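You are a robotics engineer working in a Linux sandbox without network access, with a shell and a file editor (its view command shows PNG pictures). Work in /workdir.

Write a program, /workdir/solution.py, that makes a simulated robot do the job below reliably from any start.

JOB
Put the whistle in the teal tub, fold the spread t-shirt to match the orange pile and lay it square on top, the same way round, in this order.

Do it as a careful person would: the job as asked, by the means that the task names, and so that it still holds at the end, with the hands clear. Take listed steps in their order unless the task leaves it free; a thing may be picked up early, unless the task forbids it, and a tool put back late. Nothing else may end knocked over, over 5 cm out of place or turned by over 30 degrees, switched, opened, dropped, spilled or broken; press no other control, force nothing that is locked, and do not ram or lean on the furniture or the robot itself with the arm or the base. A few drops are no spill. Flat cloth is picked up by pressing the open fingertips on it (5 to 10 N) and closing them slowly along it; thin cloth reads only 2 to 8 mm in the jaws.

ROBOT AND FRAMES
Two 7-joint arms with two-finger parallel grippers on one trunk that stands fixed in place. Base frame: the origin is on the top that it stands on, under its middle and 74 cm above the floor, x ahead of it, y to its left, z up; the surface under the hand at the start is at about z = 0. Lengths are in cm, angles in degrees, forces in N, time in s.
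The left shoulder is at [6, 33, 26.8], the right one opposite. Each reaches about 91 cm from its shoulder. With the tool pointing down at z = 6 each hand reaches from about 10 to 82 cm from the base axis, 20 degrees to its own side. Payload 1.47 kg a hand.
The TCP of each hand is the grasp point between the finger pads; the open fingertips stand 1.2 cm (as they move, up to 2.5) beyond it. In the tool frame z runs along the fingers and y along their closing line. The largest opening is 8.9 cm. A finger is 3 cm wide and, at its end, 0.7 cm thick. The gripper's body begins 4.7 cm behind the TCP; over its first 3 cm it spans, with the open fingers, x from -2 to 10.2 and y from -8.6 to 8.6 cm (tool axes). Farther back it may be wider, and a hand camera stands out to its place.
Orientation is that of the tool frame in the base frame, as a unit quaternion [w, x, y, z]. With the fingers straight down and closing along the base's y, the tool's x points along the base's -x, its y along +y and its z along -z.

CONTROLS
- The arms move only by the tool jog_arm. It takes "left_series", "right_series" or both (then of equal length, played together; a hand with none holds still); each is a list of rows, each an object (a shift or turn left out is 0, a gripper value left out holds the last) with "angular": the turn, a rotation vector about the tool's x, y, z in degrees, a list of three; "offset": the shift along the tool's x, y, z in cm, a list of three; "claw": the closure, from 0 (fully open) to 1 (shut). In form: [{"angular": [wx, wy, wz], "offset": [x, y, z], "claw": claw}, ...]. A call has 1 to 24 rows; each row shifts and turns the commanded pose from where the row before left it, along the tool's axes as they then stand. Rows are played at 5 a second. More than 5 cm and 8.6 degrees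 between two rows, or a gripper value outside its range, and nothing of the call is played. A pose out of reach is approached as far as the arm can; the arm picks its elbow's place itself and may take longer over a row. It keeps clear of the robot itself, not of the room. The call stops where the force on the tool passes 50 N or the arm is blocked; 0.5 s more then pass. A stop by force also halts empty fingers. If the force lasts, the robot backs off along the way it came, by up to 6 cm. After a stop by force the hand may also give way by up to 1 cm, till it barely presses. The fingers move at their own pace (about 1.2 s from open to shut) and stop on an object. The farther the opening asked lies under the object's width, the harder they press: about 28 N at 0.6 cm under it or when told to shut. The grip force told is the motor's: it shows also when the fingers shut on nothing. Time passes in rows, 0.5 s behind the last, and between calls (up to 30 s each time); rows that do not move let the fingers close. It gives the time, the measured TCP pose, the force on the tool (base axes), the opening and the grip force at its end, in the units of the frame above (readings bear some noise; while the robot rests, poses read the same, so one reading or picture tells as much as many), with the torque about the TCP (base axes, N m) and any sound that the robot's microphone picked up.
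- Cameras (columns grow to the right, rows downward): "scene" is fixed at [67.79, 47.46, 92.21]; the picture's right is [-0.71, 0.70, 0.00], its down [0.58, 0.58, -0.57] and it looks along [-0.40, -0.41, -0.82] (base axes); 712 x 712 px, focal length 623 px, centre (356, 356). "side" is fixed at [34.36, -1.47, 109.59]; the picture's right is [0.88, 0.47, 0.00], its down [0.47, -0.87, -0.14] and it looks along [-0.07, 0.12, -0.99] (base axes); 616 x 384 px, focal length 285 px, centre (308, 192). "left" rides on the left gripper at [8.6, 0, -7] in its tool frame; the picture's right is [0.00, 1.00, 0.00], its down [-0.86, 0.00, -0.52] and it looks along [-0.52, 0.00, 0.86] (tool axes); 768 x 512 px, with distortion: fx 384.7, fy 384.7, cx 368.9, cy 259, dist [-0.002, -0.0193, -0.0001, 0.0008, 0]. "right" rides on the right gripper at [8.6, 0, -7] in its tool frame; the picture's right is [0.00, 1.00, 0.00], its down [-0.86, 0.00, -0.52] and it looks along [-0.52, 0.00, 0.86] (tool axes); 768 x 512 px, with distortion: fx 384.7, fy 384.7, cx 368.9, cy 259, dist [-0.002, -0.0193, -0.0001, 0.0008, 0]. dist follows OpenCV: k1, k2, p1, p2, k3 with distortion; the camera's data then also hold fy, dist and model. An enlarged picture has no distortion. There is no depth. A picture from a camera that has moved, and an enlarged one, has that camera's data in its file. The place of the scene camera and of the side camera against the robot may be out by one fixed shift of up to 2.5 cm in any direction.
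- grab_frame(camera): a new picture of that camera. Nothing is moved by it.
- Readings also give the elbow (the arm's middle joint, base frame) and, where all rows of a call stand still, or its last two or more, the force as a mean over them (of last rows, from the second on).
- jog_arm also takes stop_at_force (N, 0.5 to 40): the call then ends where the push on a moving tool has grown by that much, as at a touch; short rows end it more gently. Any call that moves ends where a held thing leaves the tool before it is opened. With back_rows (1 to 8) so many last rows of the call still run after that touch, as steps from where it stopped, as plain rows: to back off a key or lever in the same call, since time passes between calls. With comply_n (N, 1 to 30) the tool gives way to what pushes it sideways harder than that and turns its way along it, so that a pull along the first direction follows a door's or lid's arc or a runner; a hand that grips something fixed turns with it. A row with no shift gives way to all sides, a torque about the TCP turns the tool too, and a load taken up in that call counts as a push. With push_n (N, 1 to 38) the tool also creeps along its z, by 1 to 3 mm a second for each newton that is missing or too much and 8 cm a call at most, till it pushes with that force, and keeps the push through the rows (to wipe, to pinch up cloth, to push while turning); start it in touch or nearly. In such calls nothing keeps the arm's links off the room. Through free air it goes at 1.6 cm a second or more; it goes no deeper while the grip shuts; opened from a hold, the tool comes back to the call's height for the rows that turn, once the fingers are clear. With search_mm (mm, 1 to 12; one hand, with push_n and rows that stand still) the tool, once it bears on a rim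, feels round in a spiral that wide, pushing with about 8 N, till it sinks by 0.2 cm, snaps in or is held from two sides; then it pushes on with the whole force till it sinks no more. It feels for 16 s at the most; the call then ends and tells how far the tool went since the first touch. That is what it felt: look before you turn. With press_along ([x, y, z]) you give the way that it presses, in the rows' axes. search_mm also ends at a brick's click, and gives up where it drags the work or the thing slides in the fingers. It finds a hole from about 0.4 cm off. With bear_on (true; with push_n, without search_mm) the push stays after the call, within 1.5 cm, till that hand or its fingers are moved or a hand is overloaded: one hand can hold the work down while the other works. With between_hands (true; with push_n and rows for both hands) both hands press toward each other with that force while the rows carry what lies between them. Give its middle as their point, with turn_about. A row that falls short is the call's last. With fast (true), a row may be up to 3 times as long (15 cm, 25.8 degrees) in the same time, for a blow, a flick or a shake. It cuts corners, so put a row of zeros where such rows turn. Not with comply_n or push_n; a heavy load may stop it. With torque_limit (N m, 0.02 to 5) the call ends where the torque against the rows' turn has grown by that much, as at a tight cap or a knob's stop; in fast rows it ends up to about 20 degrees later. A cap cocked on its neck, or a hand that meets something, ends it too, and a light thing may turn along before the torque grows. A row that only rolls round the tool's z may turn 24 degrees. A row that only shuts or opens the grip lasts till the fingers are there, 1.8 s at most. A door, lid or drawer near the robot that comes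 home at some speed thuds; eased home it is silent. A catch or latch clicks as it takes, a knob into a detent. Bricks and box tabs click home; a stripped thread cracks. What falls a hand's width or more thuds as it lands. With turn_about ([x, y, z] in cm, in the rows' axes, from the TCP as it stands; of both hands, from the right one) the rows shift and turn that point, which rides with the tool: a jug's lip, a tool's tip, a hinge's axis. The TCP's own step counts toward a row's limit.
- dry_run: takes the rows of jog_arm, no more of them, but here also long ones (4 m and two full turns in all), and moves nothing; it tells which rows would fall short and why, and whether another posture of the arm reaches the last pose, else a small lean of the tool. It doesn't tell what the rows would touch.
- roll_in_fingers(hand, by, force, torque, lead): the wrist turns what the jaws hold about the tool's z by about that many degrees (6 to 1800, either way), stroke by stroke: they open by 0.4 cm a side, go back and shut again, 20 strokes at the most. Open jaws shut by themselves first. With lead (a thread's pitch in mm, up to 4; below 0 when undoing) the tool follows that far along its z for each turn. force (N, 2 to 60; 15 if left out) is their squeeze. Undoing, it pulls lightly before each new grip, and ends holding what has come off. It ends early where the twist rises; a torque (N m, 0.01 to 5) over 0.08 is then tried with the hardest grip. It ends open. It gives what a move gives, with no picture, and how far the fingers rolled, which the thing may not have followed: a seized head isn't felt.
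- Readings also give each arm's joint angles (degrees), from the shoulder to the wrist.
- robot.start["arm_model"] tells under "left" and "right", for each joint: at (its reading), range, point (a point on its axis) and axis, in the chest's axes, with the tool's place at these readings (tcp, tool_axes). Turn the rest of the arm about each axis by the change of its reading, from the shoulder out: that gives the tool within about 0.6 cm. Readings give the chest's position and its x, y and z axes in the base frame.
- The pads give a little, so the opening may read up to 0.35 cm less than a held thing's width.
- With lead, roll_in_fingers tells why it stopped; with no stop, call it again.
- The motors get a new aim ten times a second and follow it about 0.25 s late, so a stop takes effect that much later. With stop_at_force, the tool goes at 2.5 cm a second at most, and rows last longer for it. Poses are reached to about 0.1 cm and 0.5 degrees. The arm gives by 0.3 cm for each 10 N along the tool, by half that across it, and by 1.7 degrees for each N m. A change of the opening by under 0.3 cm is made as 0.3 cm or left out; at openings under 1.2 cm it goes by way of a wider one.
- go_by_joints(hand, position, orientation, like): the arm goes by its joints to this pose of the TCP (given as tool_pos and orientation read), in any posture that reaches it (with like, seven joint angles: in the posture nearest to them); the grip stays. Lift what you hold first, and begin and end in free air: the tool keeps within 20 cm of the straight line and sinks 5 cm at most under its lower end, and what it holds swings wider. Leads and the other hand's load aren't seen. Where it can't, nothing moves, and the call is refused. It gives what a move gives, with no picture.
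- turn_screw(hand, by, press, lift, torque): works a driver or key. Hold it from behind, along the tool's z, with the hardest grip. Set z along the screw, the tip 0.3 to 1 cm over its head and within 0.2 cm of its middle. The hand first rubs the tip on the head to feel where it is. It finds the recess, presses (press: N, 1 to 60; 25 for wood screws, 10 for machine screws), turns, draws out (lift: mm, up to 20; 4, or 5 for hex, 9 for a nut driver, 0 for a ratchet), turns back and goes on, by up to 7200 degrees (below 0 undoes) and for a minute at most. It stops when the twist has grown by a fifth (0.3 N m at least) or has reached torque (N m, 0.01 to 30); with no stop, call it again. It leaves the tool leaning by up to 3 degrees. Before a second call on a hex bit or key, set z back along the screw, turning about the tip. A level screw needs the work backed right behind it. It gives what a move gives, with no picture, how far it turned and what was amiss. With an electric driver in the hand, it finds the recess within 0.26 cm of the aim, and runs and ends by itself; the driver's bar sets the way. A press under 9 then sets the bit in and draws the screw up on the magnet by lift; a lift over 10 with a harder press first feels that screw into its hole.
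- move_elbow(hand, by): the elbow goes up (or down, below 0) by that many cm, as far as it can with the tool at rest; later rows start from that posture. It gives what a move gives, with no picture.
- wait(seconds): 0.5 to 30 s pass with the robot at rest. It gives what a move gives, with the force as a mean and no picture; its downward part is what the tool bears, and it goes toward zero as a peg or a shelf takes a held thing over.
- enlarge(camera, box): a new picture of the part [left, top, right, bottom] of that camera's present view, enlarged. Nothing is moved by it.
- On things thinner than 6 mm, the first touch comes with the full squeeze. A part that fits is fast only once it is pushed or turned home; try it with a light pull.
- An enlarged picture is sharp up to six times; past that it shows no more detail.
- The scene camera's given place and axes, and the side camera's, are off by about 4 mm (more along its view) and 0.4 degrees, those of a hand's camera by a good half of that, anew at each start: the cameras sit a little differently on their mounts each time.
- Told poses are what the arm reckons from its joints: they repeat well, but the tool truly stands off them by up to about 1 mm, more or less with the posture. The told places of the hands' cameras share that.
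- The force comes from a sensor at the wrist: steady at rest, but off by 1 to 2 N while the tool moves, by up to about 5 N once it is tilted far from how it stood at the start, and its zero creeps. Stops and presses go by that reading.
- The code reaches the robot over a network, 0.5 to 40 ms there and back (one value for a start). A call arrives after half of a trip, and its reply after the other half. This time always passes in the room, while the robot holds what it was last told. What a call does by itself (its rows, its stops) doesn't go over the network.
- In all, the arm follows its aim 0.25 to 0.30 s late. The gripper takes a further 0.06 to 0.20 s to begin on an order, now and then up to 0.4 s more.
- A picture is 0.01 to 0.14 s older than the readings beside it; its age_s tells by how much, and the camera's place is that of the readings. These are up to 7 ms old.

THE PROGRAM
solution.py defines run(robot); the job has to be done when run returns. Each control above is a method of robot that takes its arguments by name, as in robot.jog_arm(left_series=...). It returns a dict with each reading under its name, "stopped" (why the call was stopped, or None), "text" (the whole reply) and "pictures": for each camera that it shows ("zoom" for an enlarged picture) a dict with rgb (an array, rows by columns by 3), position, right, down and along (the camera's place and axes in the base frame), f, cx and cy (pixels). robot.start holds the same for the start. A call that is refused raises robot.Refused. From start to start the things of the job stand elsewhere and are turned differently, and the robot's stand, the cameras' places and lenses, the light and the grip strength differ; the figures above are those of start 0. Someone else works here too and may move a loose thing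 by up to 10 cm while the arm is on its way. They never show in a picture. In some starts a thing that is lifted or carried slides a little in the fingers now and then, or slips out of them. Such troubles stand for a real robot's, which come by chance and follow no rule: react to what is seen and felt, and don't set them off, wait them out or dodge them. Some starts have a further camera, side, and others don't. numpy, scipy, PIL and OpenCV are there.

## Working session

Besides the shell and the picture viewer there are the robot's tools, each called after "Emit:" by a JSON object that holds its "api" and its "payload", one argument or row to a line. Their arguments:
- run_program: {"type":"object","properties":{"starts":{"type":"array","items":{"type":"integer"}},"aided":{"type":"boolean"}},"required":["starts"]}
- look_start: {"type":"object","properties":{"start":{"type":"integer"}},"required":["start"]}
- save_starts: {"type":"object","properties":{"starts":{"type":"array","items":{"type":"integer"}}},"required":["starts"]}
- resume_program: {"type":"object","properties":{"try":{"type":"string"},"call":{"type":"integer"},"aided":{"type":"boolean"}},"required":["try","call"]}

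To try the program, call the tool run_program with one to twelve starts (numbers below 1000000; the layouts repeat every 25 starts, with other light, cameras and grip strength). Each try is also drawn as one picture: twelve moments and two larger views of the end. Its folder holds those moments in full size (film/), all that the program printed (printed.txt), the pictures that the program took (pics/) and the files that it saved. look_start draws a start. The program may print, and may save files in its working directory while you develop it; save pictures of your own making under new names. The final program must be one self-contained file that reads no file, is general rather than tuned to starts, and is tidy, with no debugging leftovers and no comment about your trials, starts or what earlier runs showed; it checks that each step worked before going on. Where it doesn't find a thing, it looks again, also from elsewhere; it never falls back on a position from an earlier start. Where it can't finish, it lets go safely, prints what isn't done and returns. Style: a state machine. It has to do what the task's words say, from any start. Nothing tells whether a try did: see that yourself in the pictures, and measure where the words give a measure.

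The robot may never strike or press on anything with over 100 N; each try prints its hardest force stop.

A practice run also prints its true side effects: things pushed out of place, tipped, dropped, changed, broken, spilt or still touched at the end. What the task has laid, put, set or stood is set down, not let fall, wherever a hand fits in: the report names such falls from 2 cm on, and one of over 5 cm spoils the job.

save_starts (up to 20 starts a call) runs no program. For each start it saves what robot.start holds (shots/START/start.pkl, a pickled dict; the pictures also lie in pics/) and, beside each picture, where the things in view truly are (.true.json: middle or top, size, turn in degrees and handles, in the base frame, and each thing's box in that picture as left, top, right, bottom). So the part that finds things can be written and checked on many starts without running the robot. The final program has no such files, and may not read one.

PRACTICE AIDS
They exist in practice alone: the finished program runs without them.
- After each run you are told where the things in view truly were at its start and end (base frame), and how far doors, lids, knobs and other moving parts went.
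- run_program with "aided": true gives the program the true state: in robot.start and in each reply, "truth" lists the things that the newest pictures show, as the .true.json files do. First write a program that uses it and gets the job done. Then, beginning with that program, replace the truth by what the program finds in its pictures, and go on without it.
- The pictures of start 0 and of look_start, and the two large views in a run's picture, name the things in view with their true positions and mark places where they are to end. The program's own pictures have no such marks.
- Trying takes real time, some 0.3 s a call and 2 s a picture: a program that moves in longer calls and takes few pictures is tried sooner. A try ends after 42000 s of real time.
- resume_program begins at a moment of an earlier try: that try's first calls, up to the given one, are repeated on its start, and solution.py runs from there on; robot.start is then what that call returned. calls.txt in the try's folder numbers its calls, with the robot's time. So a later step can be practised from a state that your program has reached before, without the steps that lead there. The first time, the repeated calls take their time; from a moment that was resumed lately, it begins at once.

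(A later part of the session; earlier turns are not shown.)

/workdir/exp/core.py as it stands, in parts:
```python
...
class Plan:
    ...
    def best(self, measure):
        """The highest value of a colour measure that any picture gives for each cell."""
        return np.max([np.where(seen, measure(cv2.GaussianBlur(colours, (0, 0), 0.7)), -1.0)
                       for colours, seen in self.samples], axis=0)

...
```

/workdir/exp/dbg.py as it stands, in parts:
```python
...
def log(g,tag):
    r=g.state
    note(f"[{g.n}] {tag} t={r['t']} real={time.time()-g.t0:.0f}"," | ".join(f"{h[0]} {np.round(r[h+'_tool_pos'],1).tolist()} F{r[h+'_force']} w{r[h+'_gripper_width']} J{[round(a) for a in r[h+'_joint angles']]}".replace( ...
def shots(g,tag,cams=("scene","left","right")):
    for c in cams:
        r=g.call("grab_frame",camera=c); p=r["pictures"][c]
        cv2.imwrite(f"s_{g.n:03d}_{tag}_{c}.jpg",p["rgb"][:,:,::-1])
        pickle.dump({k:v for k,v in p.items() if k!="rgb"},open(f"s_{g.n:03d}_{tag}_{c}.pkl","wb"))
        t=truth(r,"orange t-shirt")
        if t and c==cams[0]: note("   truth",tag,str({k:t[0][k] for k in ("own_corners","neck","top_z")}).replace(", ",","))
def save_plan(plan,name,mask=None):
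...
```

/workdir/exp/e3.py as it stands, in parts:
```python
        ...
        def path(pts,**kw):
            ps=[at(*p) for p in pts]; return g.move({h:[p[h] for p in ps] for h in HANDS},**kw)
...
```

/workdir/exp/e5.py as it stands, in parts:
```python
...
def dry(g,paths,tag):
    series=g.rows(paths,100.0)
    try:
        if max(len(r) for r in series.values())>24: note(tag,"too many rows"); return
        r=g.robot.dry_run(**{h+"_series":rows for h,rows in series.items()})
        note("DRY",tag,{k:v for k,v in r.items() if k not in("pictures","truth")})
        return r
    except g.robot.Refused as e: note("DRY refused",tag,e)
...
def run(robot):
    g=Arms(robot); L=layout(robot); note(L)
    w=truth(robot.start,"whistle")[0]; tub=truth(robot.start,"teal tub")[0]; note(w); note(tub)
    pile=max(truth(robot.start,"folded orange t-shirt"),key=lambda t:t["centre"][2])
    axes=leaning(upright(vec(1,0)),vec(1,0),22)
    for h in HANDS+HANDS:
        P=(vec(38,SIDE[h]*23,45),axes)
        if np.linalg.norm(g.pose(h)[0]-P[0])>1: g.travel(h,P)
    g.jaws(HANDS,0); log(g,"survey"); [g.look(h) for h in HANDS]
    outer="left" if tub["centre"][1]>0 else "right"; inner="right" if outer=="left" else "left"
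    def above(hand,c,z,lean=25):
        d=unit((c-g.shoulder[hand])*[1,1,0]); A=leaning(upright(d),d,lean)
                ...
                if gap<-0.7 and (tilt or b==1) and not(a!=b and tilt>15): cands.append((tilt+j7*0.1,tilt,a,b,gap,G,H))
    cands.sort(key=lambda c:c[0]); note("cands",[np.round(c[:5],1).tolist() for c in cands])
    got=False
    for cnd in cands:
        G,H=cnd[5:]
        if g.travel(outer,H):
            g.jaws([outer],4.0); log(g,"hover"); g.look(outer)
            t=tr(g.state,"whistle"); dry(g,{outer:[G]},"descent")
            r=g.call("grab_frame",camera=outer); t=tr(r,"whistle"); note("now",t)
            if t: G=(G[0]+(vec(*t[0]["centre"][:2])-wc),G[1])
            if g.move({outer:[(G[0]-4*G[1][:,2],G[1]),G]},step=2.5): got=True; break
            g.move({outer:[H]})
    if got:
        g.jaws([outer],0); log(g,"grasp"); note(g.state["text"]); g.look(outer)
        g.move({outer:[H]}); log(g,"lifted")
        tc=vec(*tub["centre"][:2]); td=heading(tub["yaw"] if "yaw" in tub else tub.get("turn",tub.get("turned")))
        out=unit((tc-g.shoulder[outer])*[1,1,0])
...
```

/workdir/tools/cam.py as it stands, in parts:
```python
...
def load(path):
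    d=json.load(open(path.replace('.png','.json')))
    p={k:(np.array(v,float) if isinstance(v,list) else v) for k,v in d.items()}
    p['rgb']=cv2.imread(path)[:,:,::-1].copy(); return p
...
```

View /workdir/view/a.png

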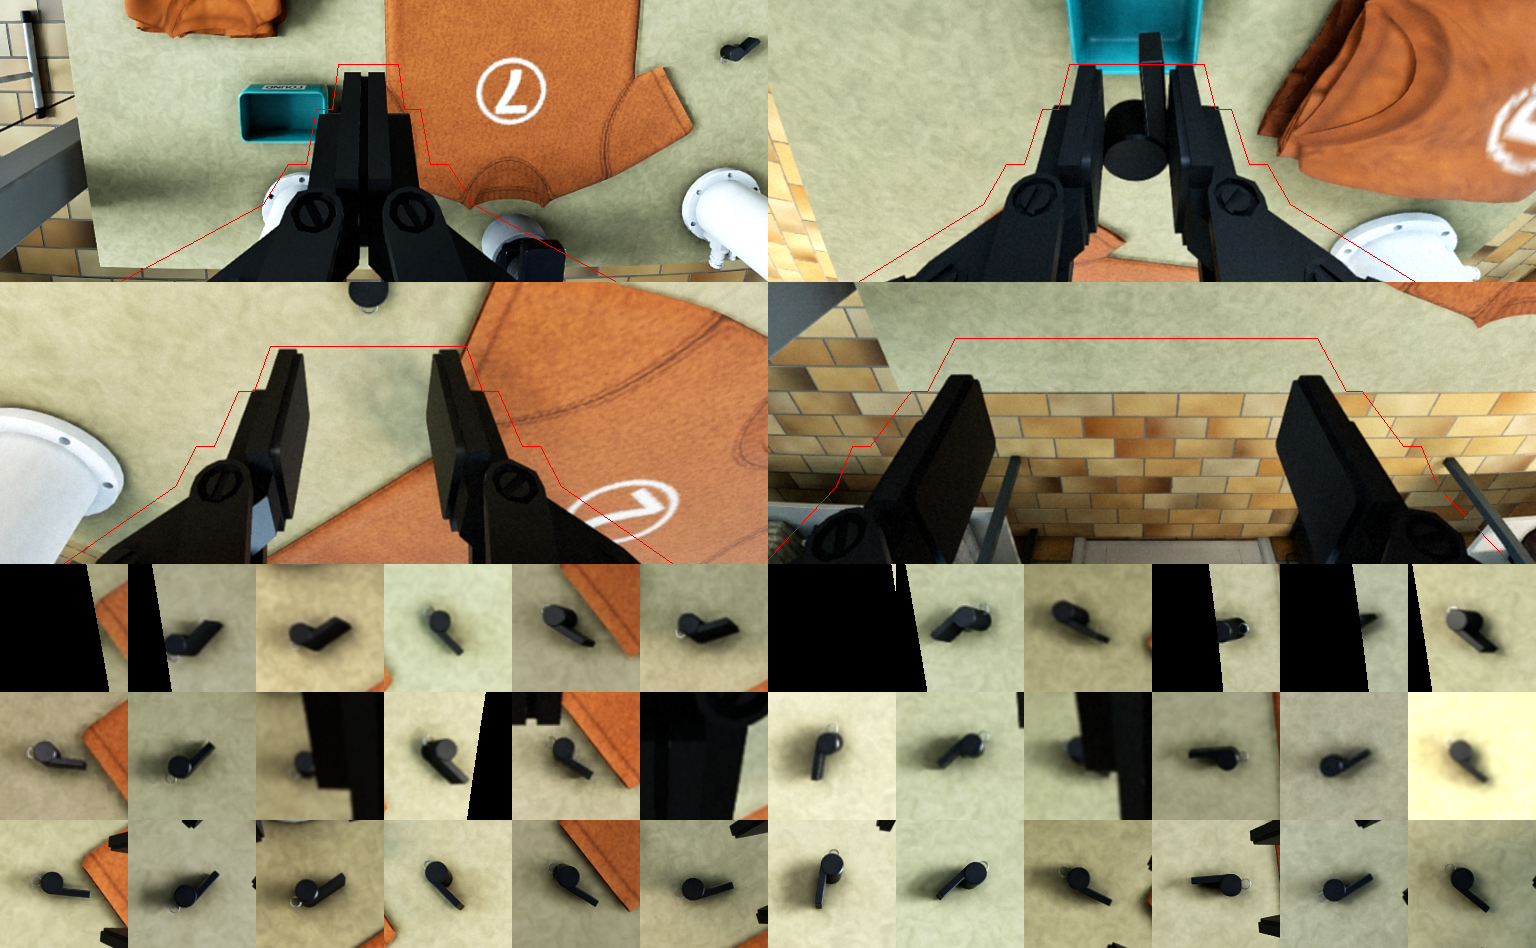

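```bash
mkdir -p /workdir/src && cd /workdir && cat > src/a_motion.py <<'EOF'
"""Puts the whistle in the teal tub, then folds the spread t-shirt and lays it on the pile.

Both hands pinch a long fold line and lift it, so that the side and its sleeve swing under the body.
With both sides under, they pinch the strip across its middle; it hangs doubled and is laid on the pile.
Lengths are in cm, angles in degrees, forces in N.
"""
import math
import pickle, time  #dbg
from enum import Enum, auto

import cv2
import numpy as np
from scipy import ndimage
from scipy.spatial.transform import Rotation

HANDS = ("left", "right")
SIDE = {"left": 1.0, "right": -1.0}
UP = np.array([0.0, 0.0, 1.0])
LEVEL = np.array([1.0, 1.0, 0.0])

FULL_OPENING = 8.88
TIP = 2.5
FINGER_HALF = 1.5
WRIST_BACK, WRIST_ASIDE = 24.7, 7.6
ARM_FOLDED, ARM_STRETCHED = 16.5, 63.9
CAMERA = np.array([8.6, 0.0, -7.0])
HAND_CORNERS = np.array([[11.2, 2.2, -5.0], [11.2, -2.2, -5.0], [-6.5, 2.5, -7.7], [-6.5, -2.5, -7.7],
                         [0.0, 5.5, -4.7], [0.0, -5.5, -4.7]])


class Trouble(Exception):
    """A step cannot be finished."""


# ---------------------------------------------------------------- geometry

def vec(x, y, z=0.0):
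    return np.array([x, y, z], float)


def unit(v):
    return np.asarray(v, float) / np.linalg.norm(v)


def apart(a, b):
    """The level distance between points."""
    return np.linalg.norm((np.asarray(a) - b) * LEVEL, axis=-1)


def heading(degrees):
    return vec(math.cos(math.radians(degrees)), math.sin(math.radians(degrees)))


def bearing(v):
    return math.degrees(math.atan2(v[1], v[0]))


def wrap(degrees):
    return (degrees + 180.0) % 360.0 - 180.0


def turn(axis, degrees):
    return Rotation.from_rotvec(unit(axis) * math.radians(degrees)).as_matrix()


def upright(camera_side):
    """Fingers straight down, the hand camera on the given side, the jaws closing across it."""
    x = unit(camera_side)
    return np.column_stack([x, np.cross(-UP, x), -UP])


def leaning(axes, toward, degrees):
    """The same hand with its fingers swung by some degrees toward a level direction."""
    return turn(np.cross(toward, UP), degrees) @ axes


def at_tips(point, axes):
    """The tool pose that has the lowest part of the fingertips at a point."""
    sine = -axes[2, 0]
    aside = FINGER_HALF * float(np.clip(sine * math.sqrt(2), -1, 1))
    lift = (FINGER_HALF - abs(aside)) * abs(sine)
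    return point + lift * UP - TIP * axes[:, 2] - aside * axes[:, 0], axes


def shifted(pose, by):
    return pose[0] + by, pose[1]


def backed(pose, distance):
    return shifted(pose, -distance * pose[1][:, 2])


def reach_of_tips(opening):
    """How far the fingertips stand beyond the TCP; they swing on an arc."""
    return math.sqrt(5.5 ** 2 - (opening / 2 - 0.85) ** 2) - 2.95


def claw_for(opening):
    return float(np.clip(1.0 - opening / FULL_OPENING, 0.0, 1.0))


class Frame:
    """A level frame; on a garment u runs from the collar to the hem and v across."""

    def __init__(self, origin, degrees):
        self.origin = vec(origin[0], origin[1])
        self.degrees = degrees
        self.u, self.v = heading(degrees), heading(degrees + 90)

    def point(self, u, v, z=0.0):
        return self.origin + np.multiply.outer(u, self.u) + np.multiply.outer(v, self.v) + z * UP

    def local(self, points):
        d = np.asarray(points, float) - self.origin
        return d @ self.u, d @ self.v

    def along(self, u, offset, slope):
        """The frame on the line v = offset + slope * u, with its origin at u."""
        return Frame(self.point(u, offset + slope * u), self.degrees + math.degrees(math.atan(slope)))


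WORLD = Frame((0, 0), 0)


# ---------------------------------------------------------------- motion

class Arms:
    def __init__(self, robot):
        self.robot = robot
        self.state = robot.start
        height = robot.start["chest position"][2]
        self.shoulder = {h: vec(*robot.start["arm_model"][h]["point"][0][:2], height) for h in HANDS}
        self.n = 0; self.t0 = time.time()  #dbg

    def call(self, name, **arguments):
        self.n += 1  #dbg
        reply = getattr(self.robot, name)(**arguments)
        if "left_tool_pos" in reply:
            self.state = reply
        return reply

    def pose(self, hand):
        w, x, y, z = self.state[hand + "_orientation"]
        return np.array(self.state[hand + "_tool_pos"], float), Rotation.from_quat([x, y, z, w]).as_matrix()

    def opening(self, hand):
        return self.state[hand + "_gripper_width"]

    def upward_force(self, hand):
        return self.state.get(hand + "_mean force", self.state[hand + "_force"])[2]

    def outward(self, hand, point):
        return unit((point - self.shoulder[hand]) * LEVEL)

    def in_reach(self, hand, pose):
        """Whether the arm spans the way to a pose, neither stretched nor folded to its end."""
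        p, axes = pose
        to_wrist = p - WRIST_BACK * axes[:, 2] - self.shoulder[hand]
        along = to_wrist @ axes[:, 2]
        span = math.hypot(along, np.linalg.norm(to_wrist - along * axes[:, 2]) - WRIST_ASIDE)
        return ARM_FOLDED <= span <= ARM_STRETCHED

    def rows(self, paths, step, claw=None):
        """Rows that lead each hand through its poses, all hands in step."""
        now = {h: self.pose(h) for h in paths}
        series = {h: [] for h in paths}
        for goals in zip(*paths.values()):
            legs = {h: (p - now[h][0], Rotation.from_matrix(now[h][1].T @ axes).as_rotvec())
                    for h, (p, axes) in zip(paths, goals)}
            count = max(math.ceil(max(np.linalg.norm(shift) / step, math.degrees(np.linalg.norm(spin)) / 8.0, 1))
                        for shift, spin in legs.values())
            for h, (shift, spin) in legs.items():
                p, axes = now[h]
                for _ in range(count):
                    row = {"offset": (axes.T @ shift / count).tolist(), "angular": np.degrees(spin / count).tolist()}
                    if claw is not None:
                        row["claw"] = claw
                    series[h].append(row)
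                    axes = axes @ Rotation.from_rotvec(spin / count).as_matrix()
                now[h] = (p + shift, axes)
        return series

    def play(self, series, **options):
        for first in range(0, len(next(iter(series.values()))), 24):
            part = {h + "_series": rows[first:first + 24] for h, rows in series.items()}
            reply = self.call("jog_arm", **part, **options)
            if reply["stopped"] or "out of reach" in reply["text"]:
                note("!!", reply["stopped"], [l for l in reply["text"].split("\n") if "out of reach" in l])  #dbg
                return

    def move(self, paths, step=4.8, opening=None, **options):
        """Follows the paths; tells whether every hand has arrived."""
        self.play(self.rows(paths, step, None if opening is None else claw_for(opening)), **options)
        miss = max(np.linalg.norm(self.pose(h)[0] - path[-1][0]) for h, path in paths.items())
        if miss > 0.7: note("!! miss", miss)  #dbg
        return miss < 0.7

    def move_together(self, stations, **options):
        return self.move({h: [station[h] for station in stations] for h in stations[0]}, **options)

    def could_move(self, hand, pose):
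        reply = self.call("dry_run", **{hand + "_series": self.rows({hand: [pose]}, 50.0)[hand][:24]})
        if "every row is in reach" not in reply["text"]: note("!! dry", reply["text"])  #dbg
        return "every row is in reach" in reply["text"]

    def jaws(self, hands, opening):
        self.play({h: [{"claw": claw_for(opening)}] for h in hands})

    def posture(self, hand, pose):
        """Joint angles near the arm's plain, elbow-up posture for a pose."""
        p, axes = pose
        azimuth = -SIDE[hand] * bearing(p - 20 * axes[:, 2] - self.shoulder[hand])
        camera = -SIDE[hand] * bearing(np.cross(axes[:, 1] * LEVEL, -UP))
        return [azimuth, 0.0, 0.0, 110.0, 0.0, 70.0, float(np.clip(wrap(azimuth - camera), -170, 170))]

    def travel(self, hand, pose):
        """Goes through free air to a pose; tells whether the hand has arrived."""
        p, axes = pose
        x, y, z, w = Rotation.from_matrix(axes).as_quat()
        try:
            self.call("go_by_joints", hand=hand, position=p.tolist(), orientation=[w, x, y, z],
                      like=self.posture(hand, pose))
        except self.robot.Refused:
            note("!! refused", hand, p.round(1), axes[:, 0].round(2), axes[:, 2].round(2))  #dbg
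            return False
        if self.state["stopped"]: note("!! travel", self.state["stopped"])  #dbg
        return np.linalg.norm(self.pose(hand)[0] - p) < 1.0

    def travel_all(self, poses):
        """Brings each hand to its pose; one that is barred tries again after the other."""
        waiting = [h for h in poses if not self.travel(h, poses[h])]
        return all([self.travel(h, poses[h]) for h in waiting])

    def rise(self, hands, height):
        """Draws low hands back along their fingers and up to a height."""
        paths = {}
        for h in hands:
            if self.pose(h)[0][2] < height - 1:
                p, axes = backed(self.pose(h), 2.5)
                paths[h] = [(p + UP, axes), (vec(p[0], p[1], max(height, p[2] + 1)) - 4 * axes[:, 2] * LEVEL, axes)]
        if paths:
            self.move(paths)

    def press(self, poses, opening, force):
        """Sets the open fingertips down and lowers them till each hand bears on what lies below."""
        if not self.move({h: [shifted(pose, 1.5 * UP)] for h, pose in poses.items()}, opening=opening):
            return False
        free = {h: self.upward_force(h) for h in poses}
        self.move({h: [pose] for h, pose in poses.items()})
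        for _ in range(10):
            felt = {h: self.upward_force(h) - free[h] for h in poses}
            note("     press", {h: (round(felt[h], 1), round(float(self.pose(h)[0][2]), 2)) for h in poses})  #dbg
            if all(abs(f - force) < 2.0 for f in felt.values()):
                return True
            sink = {h: 0.3 if f < 1.5 else float(np.clip((force - f) * 0.045, -0.4, 0.25)) for h, f in felt.items()}
            self.play({h: [{"offset": (self.pose(h)[1].T @ (-sink[h] * UP)).tolist()}] for h in poses})
        return all(2.0 < f < 14.0 for f in felt.values())

    def pinch(self, poses, opening, drift=np.zeros(3), count=4):
        """Presses the fingertips on the cloth and shuts them along it; tells whether each hand holds cloth."""
        if not self.press(poses, opening, 7.0):
            return False
        widths = np.linspace(opening, 0.0, count + 1)
        series = {}
        for h in poses:
            axes = self.pose(h)[1]
            series[h] = []
            for before, after in zip(widths, widths[1:]):
                shift = drift / count + (reach_of_tips(before) - reach_of_tips(after)) * axes[:, 2]
                series[h].append({"offset": (axes.T @ shift + 0.001).tolist(), "claw": claw_for(after)})
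            series[h].append({"offset": [0.0, 0.0, 0.0]})
        self.play(series)
        return self.hold_cloth(poses)

    def hold_cloth(self, hands):
        return all(self.opening(h) > 0.12 for h in hands)

    def look(self, hand):
        return View(self.call("grab_frame", camera=hand)["pictures"][hand], self.opening(hand))
EOF
cat > src/b_sight.py <<'EOF'


# ---------------------------------------------------------------- sight

WHISTLE_HEIGHT = 1.8
TUB_HEIGHT, TUB_WALL = 4.0, 0.45


class View:
    """A picture from a hand's camera, with that hand's own fingers masked out."""

    def __init__(self, picture, opening):
        self.rgb = np.asarray(picture["rgb"])
        self.position = np.asarray(picture["position"], float)
        self.axes = np.column_stack([picture["right"], picture["down"], picture["along"]]).astype(float)
        self.f = np.array([picture["f"], picture.get("fy", picture["f"])], float)
        self.centre = np.array([picture["cx"], picture["cy"]], float)
        self.dist = np.asarray(picture.get("dist", np.zeros(5)), float)
        self.clear = np.ones(self.rgb.shape[:2], np.uint8)
        gap = max(0.0, 14 * opening - 6)
        finger = np.array([(gap, 32), (32 + 17 * opening, 32), (38 + 19.5 * opening, 78), (54 + 19.5 * opening, 78),
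                           (64 + 23 * opening, 135), (82 + 23 * opening, 135), (107 + 22 * opening, 175),
                           (250 + 14 * opening, 254), (gap, 254)])
        for mirror in (1, -1):
            cv2.fillPoly(self.clear, [np.int32(self.centre + finger * [mirror, 1])], 0)

    def pixels(self, points):
        local = (points - self.position) @ self.axes
        depth = np.maximum(local[..., 2], 1e-3)
        x, y = local[..., 0] / depth, local[..., 1] / depth
        k1, k2, p1, p2, k3 = self.dist
        r2 = np.minimum(x * x + y * y, 3.0)
        gain = 1 + r2 * (k1 + r2 * (k2 + r2 * k3))
        x, y = (x * gain + 2 * p1 * x * y + p2 * (r2 + 2 * x * x),
                y * gain + p1 * (r2 + 2 * y * y) + 2 * p2 * x * y)
        return np.clip(x * self.f[0] + self.centre[0], -9, 9999), np.clip(y * self.f[1] + self.centre[1], -9, 9999)

    def sample(self, points):
        """The colours seen at a grid of points, and which of them are in sight."""
        column, row = (np.float32(a - 0.5) for a in self.pixels(points))
        colours = cv2.remap(self.rgb, column, row, cv2.INTER_LINEAR, borderMode=cv2.BORDER_REPLICATE)
        seen = cv2.remap(self.clear, column, row, cv2.INTER_NEAREST) > 0
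        return cv2.GaussianBlur(colours.astype(np.float32), (0, 0), 0.7), seen


def orangeness(colours):
    return (colours[..., 0] - colours[..., 1]) / (colours.sum(-1) + 25.0)


def tealness(colours):
    return (np.minimum(colours[..., 1], colours[..., 2]) - colours[..., 0]) / (colours.sum(-1) + 12.0)


class Plan:
    """A top view of a level patch at some height, put together from several pictures."""

    def __init__(self, views, x_range, y_range, z, cell):
        self.cell = cell
        grid = np.meshgrid(np.arange(*x_range, cell), np.arange(*y_range, cell), indexing="ij")
        self.points = WORLD.point(*grid, z)
        self.samples = [view.sample(self.points) for view in views]
        self.sightings = np.sum([seen for _, seen in self.samples], axis=0)
        self.seen = self.sightings > 0

    @classmethod
    def around(cls, views, middle, radius, z, cell):
        x, y = middle[:2]
        return cls(views, (x - radius, x + radius), (y - radius, y + radius), z, cell)

    @classmethod
    def of_table(cls, views, z=0.4, cell=0.2):
        return cls(views, (-3, 67), (-78, 78), z, cell)

    def mean(self, measure):
        return np.sum([measure(colours) * seen for colours, seen in self.samples], axis=0) / np.maximum(self.sightings, 1)

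    def cloth(self):
        score = self.mean(orangeness)
        if not (score > 0.15).any():
            return score > 0.15
        level = np.median(score[score > 0.15])
        core = ndimage.binary_opening(score > 0.75 * level, iterations=max(1, round(0.6 / self.cell)))
        rim = ndimage.binary_dilation(core, np.ones((3, 3)), iterations=max(1, round(0.8 / self.cell)))
        return ndimage.binary_fill_holes(rim & (score > 0.48 * level))

    def blobs(self, mask, least):
        """The connected parts of a mask with at least so many square cm, the largest first."""
        labels, _ = ndimage.label(mask)
        areas = np.bincount(labels.ravel())[1:] * self.cell ** 2
        return [labels == k + 1 for k in np.argsort(-areas) if areas[k] >= least]

    def area(self, mask):
        return mask.sum() * self.cell ** 2

    def middle(self, mask):
        return self.points[mask].mean(0) * LEVEL

    def nearest(self, masks, point):
        return min(masks, key=lambda mask: apart(self.middle(mask), point), default=None)


def hull_of(mask):
    filled = np.zeros(mask.shape, np.uint8)
    cv2.fillConvexPoly(filled, cv2.convexHull(np.argwhere(mask)[:, ::-1].astype(np.int32)), 1)
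    return filled > 0


class Box:
    """The smallest level rectangle round some points; its frame's u runs the long way."""

    def __init__(self, points):
        middle, (a, b), degrees = cv2.minAreaRect(np.float32(points[:, :2]))
        self.frame = Frame(middle, degrees if a >= b else degrees + 90)
        self.middle, self.length, self.width = self.frame.origin, max(a, b), min(a, b)

    def holds(self, points, margin=0.0):
        u, v = self.frame.local(points)
        return (np.abs(u) < self.length / 2 + margin) & (np.abs(v) < self.width / 2 + margin)


def locate_tub(views):
    plan = Plan.of_table(views, TUB_HEIGHT / 2, 0.3)
    teal = np.any([seen & (tealness(colours) > 0.1) for colours, seen in plan.samples], axis=0)
    blobs = plan.blobs(ndimage.binary_opening(teal, iterations=2), 25)
    return Box(plan.points[blobs[0]]) if blobs else None


def measure_tub(view, near):
    """The tub's footprint: what its outline covers both at the table's level and at its rim's."""
    covered = True
    for z in (0.0, TUB_HEIGHT):
        plan = Plan.around([view], near, 22, z, 0.1)
        blobs = plan.blobs(ndimage.binary_opening(plan.mean(tealness) > 0.1, iterations=2), 20)
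        if not blobs:
            return None
        covered = covered & hull_of(blobs[0])
    return Box(plan.points[covered]) if plan.area(covered) > 30 else None


def black_area_in(view, tub):
    """How many square cm of something black lie on the tub's floor."""
    plan = Plan.around([view], tub.middle, 8, WHISTLE_HEIGHT, 0.1)
    colours, seen = plan.samples[0]
    black = seen & tub.holds(plan.points, -TUB_WALL) & (tealness(colours) < 0.11) & (colours.max(-1) < 130)
    return plan.area(ndimage.binary_opening(black, iterations=2))


class Whistle:
    """A black shape of the whistle's size, with its round barrel and the way its mouthpiece points."""

    def __init__(self, plan, mask):
        self.box = Box(plan.points[mask])
        depth = ndimage.distance_transform_edt(mask)
        self.barrel = plan.middle(depth > 0.85 * depth.max())
        self.mouth = self.box.frame.u * math.copysign(1, (self.box.middle - self.barrel) @ self.box.frame.u)
        beside = ndimage.binary_dilation(mask, iterations=round(2.2 / plan.cell))
        self.by_cloth = plan.area(beside & (plan.mean(orangeness) > 0.15)) > 0.5


def whistles_in(plan):
    colours, seen = plan.samples[0]
    ground = cv2.medianBlur(np.uint8(colours[..., 0]), 2 * round(4.5 / plan.cell) + 1)
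    black = (colours[..., 0] < 0.45 * ground) & (tealness(colours) < 0.13) & (orangeness(colours) < 0.12)
    cut_off = ndimage.binary_dilation(~seen, border_value=1)
    found = []
    for mask in plan.blobs(ndimage.binary_opening(black & seen), 2.5):
        if plan.area(mask) < 15 and not (mask & cut_off).any():
            whistle = Whistle(plan, mask)
            if 3.3 < whistle.box.length < 7.8 and 1.3 < whistle.box.width < 4.6:
                found.append(whistle)
    return found


def locate_whistles(views):
    """Whistle shapes on the table, first those on which the most pictures agree."""
    found = [whistles_in(Plan.of_table([view], WHISTLE_HEIGHT / 2, 0.15)) for view in views]
    ranked = []
    for view, whistles in zip(views, found):
        for whistle in whistles:
            patch = Plan.around(views, whistle.box.middle, 4, WHISTLE_HEIGHT / 2, 1.0)
            votes = sum(1 if any(apart(w.box.middle, whistle.box.middle) < 3 for w in others) else -int(seen.all())
                        for others, (_, seen) in zip(found, patch.samples))
            if votes >= 0:
                ranked.append((-votes, apart(view.position, whistle.barrel), whistle))
    return [whistle for *_, whistle in sorted(ranked, key=lambda entry: entry[:2])]


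def line_fit(along, across):
    """A robust line across = offset + slope * along."""
    keep = np.ones(len(along), bool)
    for _ in range(4):
        slope, offset = np.polyfit(along[keep], across[keep], 1)
        error = np.abs(across - offset - slope * along)
        keep = error <= max(0.25, 2.0 * np.median(error))
    return np.array([offset, slope])


class Outline:
    """The outline of a garment, measured in a frame."""
    STEP = 0.4

    def __init__(self, points, frame):
        self.u, self.v = frame.local(points)

    def _edge(self, along, across, sign, low, high):
        stations = np.arange(low, high, self.STEP)
        index = np.round((along - low) / self.STEP).astype(int)
        inside = (index >= 0) & (index < len(stations))
        ends = np.full(len(stations), -np.inf)
        np.maximum.at(ends, index[inside], sign * across[inside])
        found = np.isfinite(ends)
        if found.sum() < max(2, len(stations) // 2):
            raise Trouble("an edge of the cloth is not where it should be")
        return stations[found], sign * (ends[found] + 0.05)

    def side(self, sign, low, high):
        return self._edge(self.u, self.v, sign, low, high)

    def end(self, sign, low, high):
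        return self._edge(self.v, self.u, sign, low, high)

    def half_width(self, sign, low, high):
        return sign * float(np.median(self.side(sign, low, high)[1]))

    def top(self):
        return float(np.percentile(self.u, 0.03))

    def bottom(self):
        return float(np.median(self.end(1, -6, 6)[1]))

    def middle_line(self, low, high):
        return (line_fit(*self.side(1, low, high)) + line_fit(*self.side(-1, low, high))) / 2


def square_frames(plan, mask):
    """The four frames at the middle of a shape along which most of its outline runs straight."""
    edge = plan.points[mask & ~ndimage.binary_erosion(mask)]

    def sharpness(degrees):
        counts = [np.bincount(((a - a.min()) / 0.2).astype(int)) for a in Frame((0, 0), degrees).local(edge)]
        return sum((ndimage.gaussian_filter1d(c.astype(float), 1.5, mode="constant") ** 2).sum() for c in counts)
    angle = max(np.arange(-45, 45, 0.5), key=sharpness)
    return [Frame(plan.middle(mask), angle + 90 * k) for k in range(4)]


class Shirt:
    """The spread shirt: its frame has the origin on its middle line, level with the collar's tips."""

    def __init__(self, plan, mask):
        points = plan.points[mask]

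        def sleeves_ahead(frame):
            u, v = frame.local(points)
            middle = (v.max() + v.min()) / 2
            spread = np.abs(v - middle)
            return -u[spread > 0.9 * spread.max()].mean() - 3 * abs(middle)
        frame = max(square_frames(plan, mask), key=sleeves_ahead)
        for _ in range(2):
            outline = Outline(points, frame)
            top, hem = outline.top(), outline.bottom()
            frame = frame.along(top, *outline.middle_line((top + hem) / 2, hem - 2))
        outline = Outline(points, frame)
        self.frame, self.length = frame, outline.bottom()
        self.half_body = np.mean([outline.half_width(s, self.length / 2, self.length - 2) for s in (1, -1)])
        self.half_span = (np.percentile(outline.v, 99.98) - np.percentile(outline.v, 0.02)) / 2
        self.top_edge = outline.end(-1, -self.half_body, self.half_body)

    def shoulder(self, v):
        """How far down the top edge lies at a distance from the middle line."""
        return float(np.mean(np.interp([-v, v], *self.top_edge)))


def height_of(views, middle):
    """The height at which two views of a patterned top agree best."""
    def agreement(z):
        (a, seen_a), (b, seen_b) = Plan.around(views, middle, 8, z, 0.15).samples
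        a, b = (grey - cv2.GaussianBlur(grey, (0, 0), 8) for grey in (a.sum(-1), b.sum(-1)))
        return np.corrcoef(a[seen_a & seen_b], b[seen_a & seen_b])[0, 1]
    return float(max(np.arange(1.0, 12.0, 0.1), key=agreement))


class Pile:
    """Folded shirts seen from above: the frame's origin is the middle of their collar edge."""

    def __init__(self, views, near, collar_to_hem):
        self.height = height_of(views, near)
        self.plan = plan = Plan.around(views[-1:], near, 25, self.height - 1.0, 0.15)
        blob = plan.nearest(plan.blobs(plan.cloth(), 250), near)
        if blob is None:
            raise Trouble("the pile is not in sight")
        self.mask = mask = hull_of(blob)
        printed = ndimage.binary_erosion(mask, iterations=8) & plan.seen & (plan.mean(orangeness) < 0.08)
        if plan.area(printed) > 10 and apart(plan.middle(printed), plan.middle(mask)) > 2:
            collar_to_hem = plan.middle(printed) - plan.middle(mask)
        frame = max(square_frames(plan, mask), key=lambda f: f.u @ collar_to_hem)
        outline = Outline(plan.points[mask], frame)
        self.frame = frame.along(outline.top(), *outline.middle_line(-7, 7))
        self.length = outline.bottom() - outline.top()
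        self.width = outline.half_width(1, -7, 7) + outline.half_width(-1, -7, 7)
        self.middle = self.frame.point(self.length / 2, 0)

    def floor_at(self, point, margin=0.0):
        """The height of what a thing at this point would lie on."""
        u, v = self.frame.local(point)
        on_pile = -margin < u < self.length + margin and abs(v) < self.width / 2 + margin
        return self.height + 0.5 if on_pile else 0.0
EOF
cat > src/z_dbg.py <<'EOF'


def note(*a):
    with open("log.txt", "a") as f:
        print(*[round(float(x), 2) if isinstance(x, (float, np.floating)) else x.round(2).tolist() if isinstance(x, np.ndarray) else x for x in a], file=f)
def truth(r, name):
    t = r.get("truth") or []
    if isinstance(t, dict): t = t.get("things")
    return [x for x in t if x["name"] == name and "centre" in x]
def layout_of(point):
    W={0:(51.2,-26.1),1:(28.8,-39.4),2:(22.9,-32.4),3:(49.8,-34.1),4:(41.5,-20.2),5:(47.3,-29.2),6:(40.4,-38.8),7:(39.6,-29.3),8:(33,-37.2),9:(31.8,-31.1),10:(41.6,-30.4),11:(39,-24.7),12:(19.2,-30.1),13:(36.5,-38.6),14:(30.9,-31.8),15:(55.1,-31.3),16:(37.8,27.3),17:(43.6,-24.4),18:(32.4,-18.5),19:(48.3,-39.6),20:(37.7,-31.5),21:(47.5,-23.7),22:(21.5,-28.8),23:(26.8,-28.4),24:(11.9,-18.5)}
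    return min(W, key=lambda k: math.dist(W[k], point[:2]))
def log(g, tag, hands=HANDS):
    r = g.state
    note(f"[{g.n}] {tag} t={r['t']} real={time.time()-g.t0:.0f}", " | ".join(f"{h[0]} {np.round(r[h+'_tool_pos'],1).tolist()} F{r[h+'_force']} w{r[h+'_gripper_width']} J{[round(a) for a in r[h+'_joint angles']]}".replace(", ", ",") for h in hands))
def shots(g, tag, cams=("scene",)):
    for c in cams:
        r = g.call("grab_frame", camera=c); p = r["pictures"][c]
        cv2.imwrite(f"s_{g.n:03d}_{tag}_{c}.jpg", p["rgb"][:, :, ::-1])
        pickle.dump({k: v for k, v in p.items() if k != "rgb"}, open(f"s_{g.n:03d}_{tag}_{c}.pkl", "wb"))
        t = truth(r, "orange t-shirt")
        if t and c == cams[0]: note("   truth", tag, str({k: t[0][k] for k in ("own_corners", "neck", "top_z")}).replace(", ", ","))
def save_plan(plan, name, mask=None):
    im = np.zeros(plan.seen.shape + (3,), np.float32)
    for c, s in plan.samples[::-1]: im[s] = c[s]
    im = im.astype(np.uint8)[:, :, ::-1].copy()
    if mask is not None: im[mask & ~ndimage.binary_erosion(mask)] = (255, 0, 0)
    cv2.imwrite(name, im)
EOF
cat > tools/ptest.py <<'EOF'
import sys,json,glob,re,ast
sys.path.insert(0,'tools')
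for f in ('a_motion','b_sight','z_dbg'): exec(open(f'src/{f}.py').read())
from cam import load
for s in [1,20,12,16,18,24,19,9,22,15,3,7]:
    f=sorted(glob.glob(f'runs/007_start{s}/pics/*.png')); f=[x for x in f if '/000_' not in x and 'scene' not in x]
    t=json.load(open(f'shots/{s}/pics/000_scene.true.json')); t=t['things'] if isinstance(t,dict) else t
    lg=open(f'runs/007_start{s}/log.txt').read().split('\n'); w=ast.literal_eval(lg[1]); tub=ast.literal_eval(lg[2])
    x=[x for x in t if x['name']=='orange t-shirt'][0]
    sv=[View(load(x),0.0) for x in f[:2]]
    t0=time.time(); pl=Plan.of_table(sv); sh=Shirt(pl,pl.blobs(pl.cloth(),100)[0]); t1=time.time()
    hem=np.mean(x['own_corners'][:2],0)
    out=f"{s} neck {(sh.frame.point(1.5,0)-x['neck'])[:2].round(1)} hem {(sh.frame.point(sh.length,0)-hem)[:2].round(1)} L{sh.length:.1f} hb{sh.half_body:.1f} hs{sh.half_span:.1f}"
    ws=locate_whistles(sv); t2=time.time()
    d=lambda W:f"{(W.box.middle-w['centre'])[:2].round(1)} {wrap(2*(W.box.frame.degrees-w['yaw']))/2:.0f} b{np.round(Frame(w['centre'],w['yaw']).local(W.barrel),1)}{'c' if W.by_cloth else ''}"
    out+=f" | {len(ws)} "+(d(ws[0]) if ws else '')
    ws=whistles_in(Plan.around([View(load(f[4]),4.0)],w['centre'],14,0.9,0.1)); out+=f" | {len(ws)} "+(d(ws[0]) if ws else '')
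    b=locate_tub(sv)
    if len(f)>7:
        b=measure_tub(View(load(f[7]),2.2),b.middle)
        out+=f" | tub {(b.middle-tub['centre'])[:2].round(1)} {b.length:.1f}x{b.width:.1f} in {black_area_in(View(load(f[-1]),3.4),b):.1f}"
    print(out)
print(t1-t0,t2-t1)
EOF
python3 tools/ptest.py
```

```text
1 neck [ 0.6 -0.1] hem [-0.1 -0.1] L49.2 hb18.2 hs27.6 | 1 [ 0.5 -0.5] -22 b[ 2.1 -0.2]c | 1 [ 0.4 -0.1] -22 b[1.2 0. ]c | tub [-0.2 -0.3] 12.3x7.6 in 6.1
20 neck [ 0.6 -0.1] hem [ 0.3 -0.1] L49.6 hb18.2 hs27.7 | 2 [ 0.5 -0.3] -19 b[ 1.4 -0.3] | 1 [ 0.8 -0.6] -20 b[ 1.1 -0. ] | tub [-0.1  0.3] 12.8x7.7 in 8.9
12 neck [ 0.6 -0.2] hem [ 0.2 -0.2] L49.5 hb18.2 hs27.7 | 1 [0.7 0.1] -25 b[0.8 0.5] | 1 [ 0.7 -0.2] -25 b[ 1.6 -0.3]
16 neck [-0.2  0.2] hem [0.4 0.3] L49.2 hb17.9 hs27.6 | 3 [ 0.6 -0.5] -24 b[1.  0.2] | 1 [-0.  -0.1] 0 b[1.3 0.1] | tub [ 0.1 -0.2] 11.9x7.6 in 5.4
18 neck [ 0.5 -0.4] hem [-0.2 -0.4] L49.2 hb18.1 hs27.7 | 2 [ 0.6 -0.7] -25 b[1.3 0.4]c | 1 [ 0.2 -0.2] -13 b[1.3 0.1]c | tub [-0.1  0.5] 10.6x7.6 in 4.9
24 neck [0.4 0.2] hem [-0.1  0.1] L49.4 hb18.2 hs27.6 | 1 [0.2 0.4] -24 b[0.4 0.1] | 1 [0.5 0.2] -17 b[1.  0.2] | tub [-0.3 -0.2] 12.4x7.7 in 4.8
19 neck [ 0.4 -0.4] hem [ 0.  -0.3] L49.5 hb18.1 hs27.1 | 1 [-0.2 -1.1] -25 b[0.9 0.9] | 1 [-0.4 -0.8] -21 b[1.4 0.5]
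9 neck [0.4 0.2] hem [-0.2  0.2] L49.3 hb18.0 hs27.8 | 4 [-0.5 -0.7] -27 b[-0.7  1.2] | 1 [-0.2 -0.6] -22 b[ 1.1 -0. ] | tub [-0.1 -0.2] 12.0x7.6 in 6.3
22 neck [ 0.2 -0. ] hem [-0.4 -0.2] L49.3 hb18.1 hs27.8 | 2 [ 1.3 72.6] -38 b[-66.1 -30. ] | 1 [ 0.4 -0.5] -19 b[1.4 0.3] | tub [-0.  -0.3] 12.3x7.8 in 0.0
15 neck [ 0.6 -0.1] hem [ 0.3 -0.1] L49.6 hb18.1 hs27.5 | 3 [ 0.2 -0.3] -5 b[ 0.8 -0.2] | 1 [0.1 0.1] -5 b[ 0.9 -0.1] | tub [0.1 0.1] 12.6x7.6 in 15.3
3 neck [-0.   0.3] hem [0.1 0.1] L49.9 hb18.1 hs27.7 | 1 [0.7 0.1] -24 b[1.3 0.2] | 1 [0.4 0.3] -25 b[0.7 0.2] | tub [ 0.1 -0.4] 12.5x7.8 in 7.0
7 neck [0.5 0.3] hem [0.3 0.3] L49.6 hb18.2 hs27.7 | 2 [ 0.5 -0.2] -6 b[0.7 0.4] | 1 [ 0.4 -0.1] -6 b[1.  0.3] | tub [ 0.1 -0.6] 13.2x7.8 in 6.1
0.09708523750305176 0.3779897689819336
```

```bash
cd /workdir; ls; ls src exp tools runs; wc -l src/*.py exp/*.py
```

```text
__pycache__
exp
pics
runs
shots
solution.py
src
start0
tools
view
exp:
core.py
dbg.py
e1.py
e2.py
e3.py
e4.py
e4b.py
e5.py
lib.py
percept.py

runs:
003_start0
004_start1
004_start12
004_start13
004_start16
004_start18
004_start19
004_start22
004_start23
004_start24
004_start4
004_start5
004_start9
005_start1
005_start10
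005_start11
005_start2
005_start20
005_start21
006_start1
006_start10
006_start13
006_start18
006_start20
006_start21
007_start1
007_start12
007_start15
007_start16
007_start18
007_start19
007_start20
007_start22
007_start24
007_start3
007_start7
007_start9

src:
a_motion.py
b_sight.py
z_dbg.py

tools:
cam.py
ptest.py
segtest.py
sheet.py
  279 src/a_motion.py
  306 src/b_sight.py
   28 src/z_dbg.py
  350 exp/core.py
   25 exp/dbg.py
   16 exp/e1.py
    7 exp/e2.py
   31 exp/e3.py
   68 exp/e4.py
   52 exp/e4b.py
   84 exp/e5.py
   90 exp/lib.py
  106 exp/percept.py
 1442 total
```

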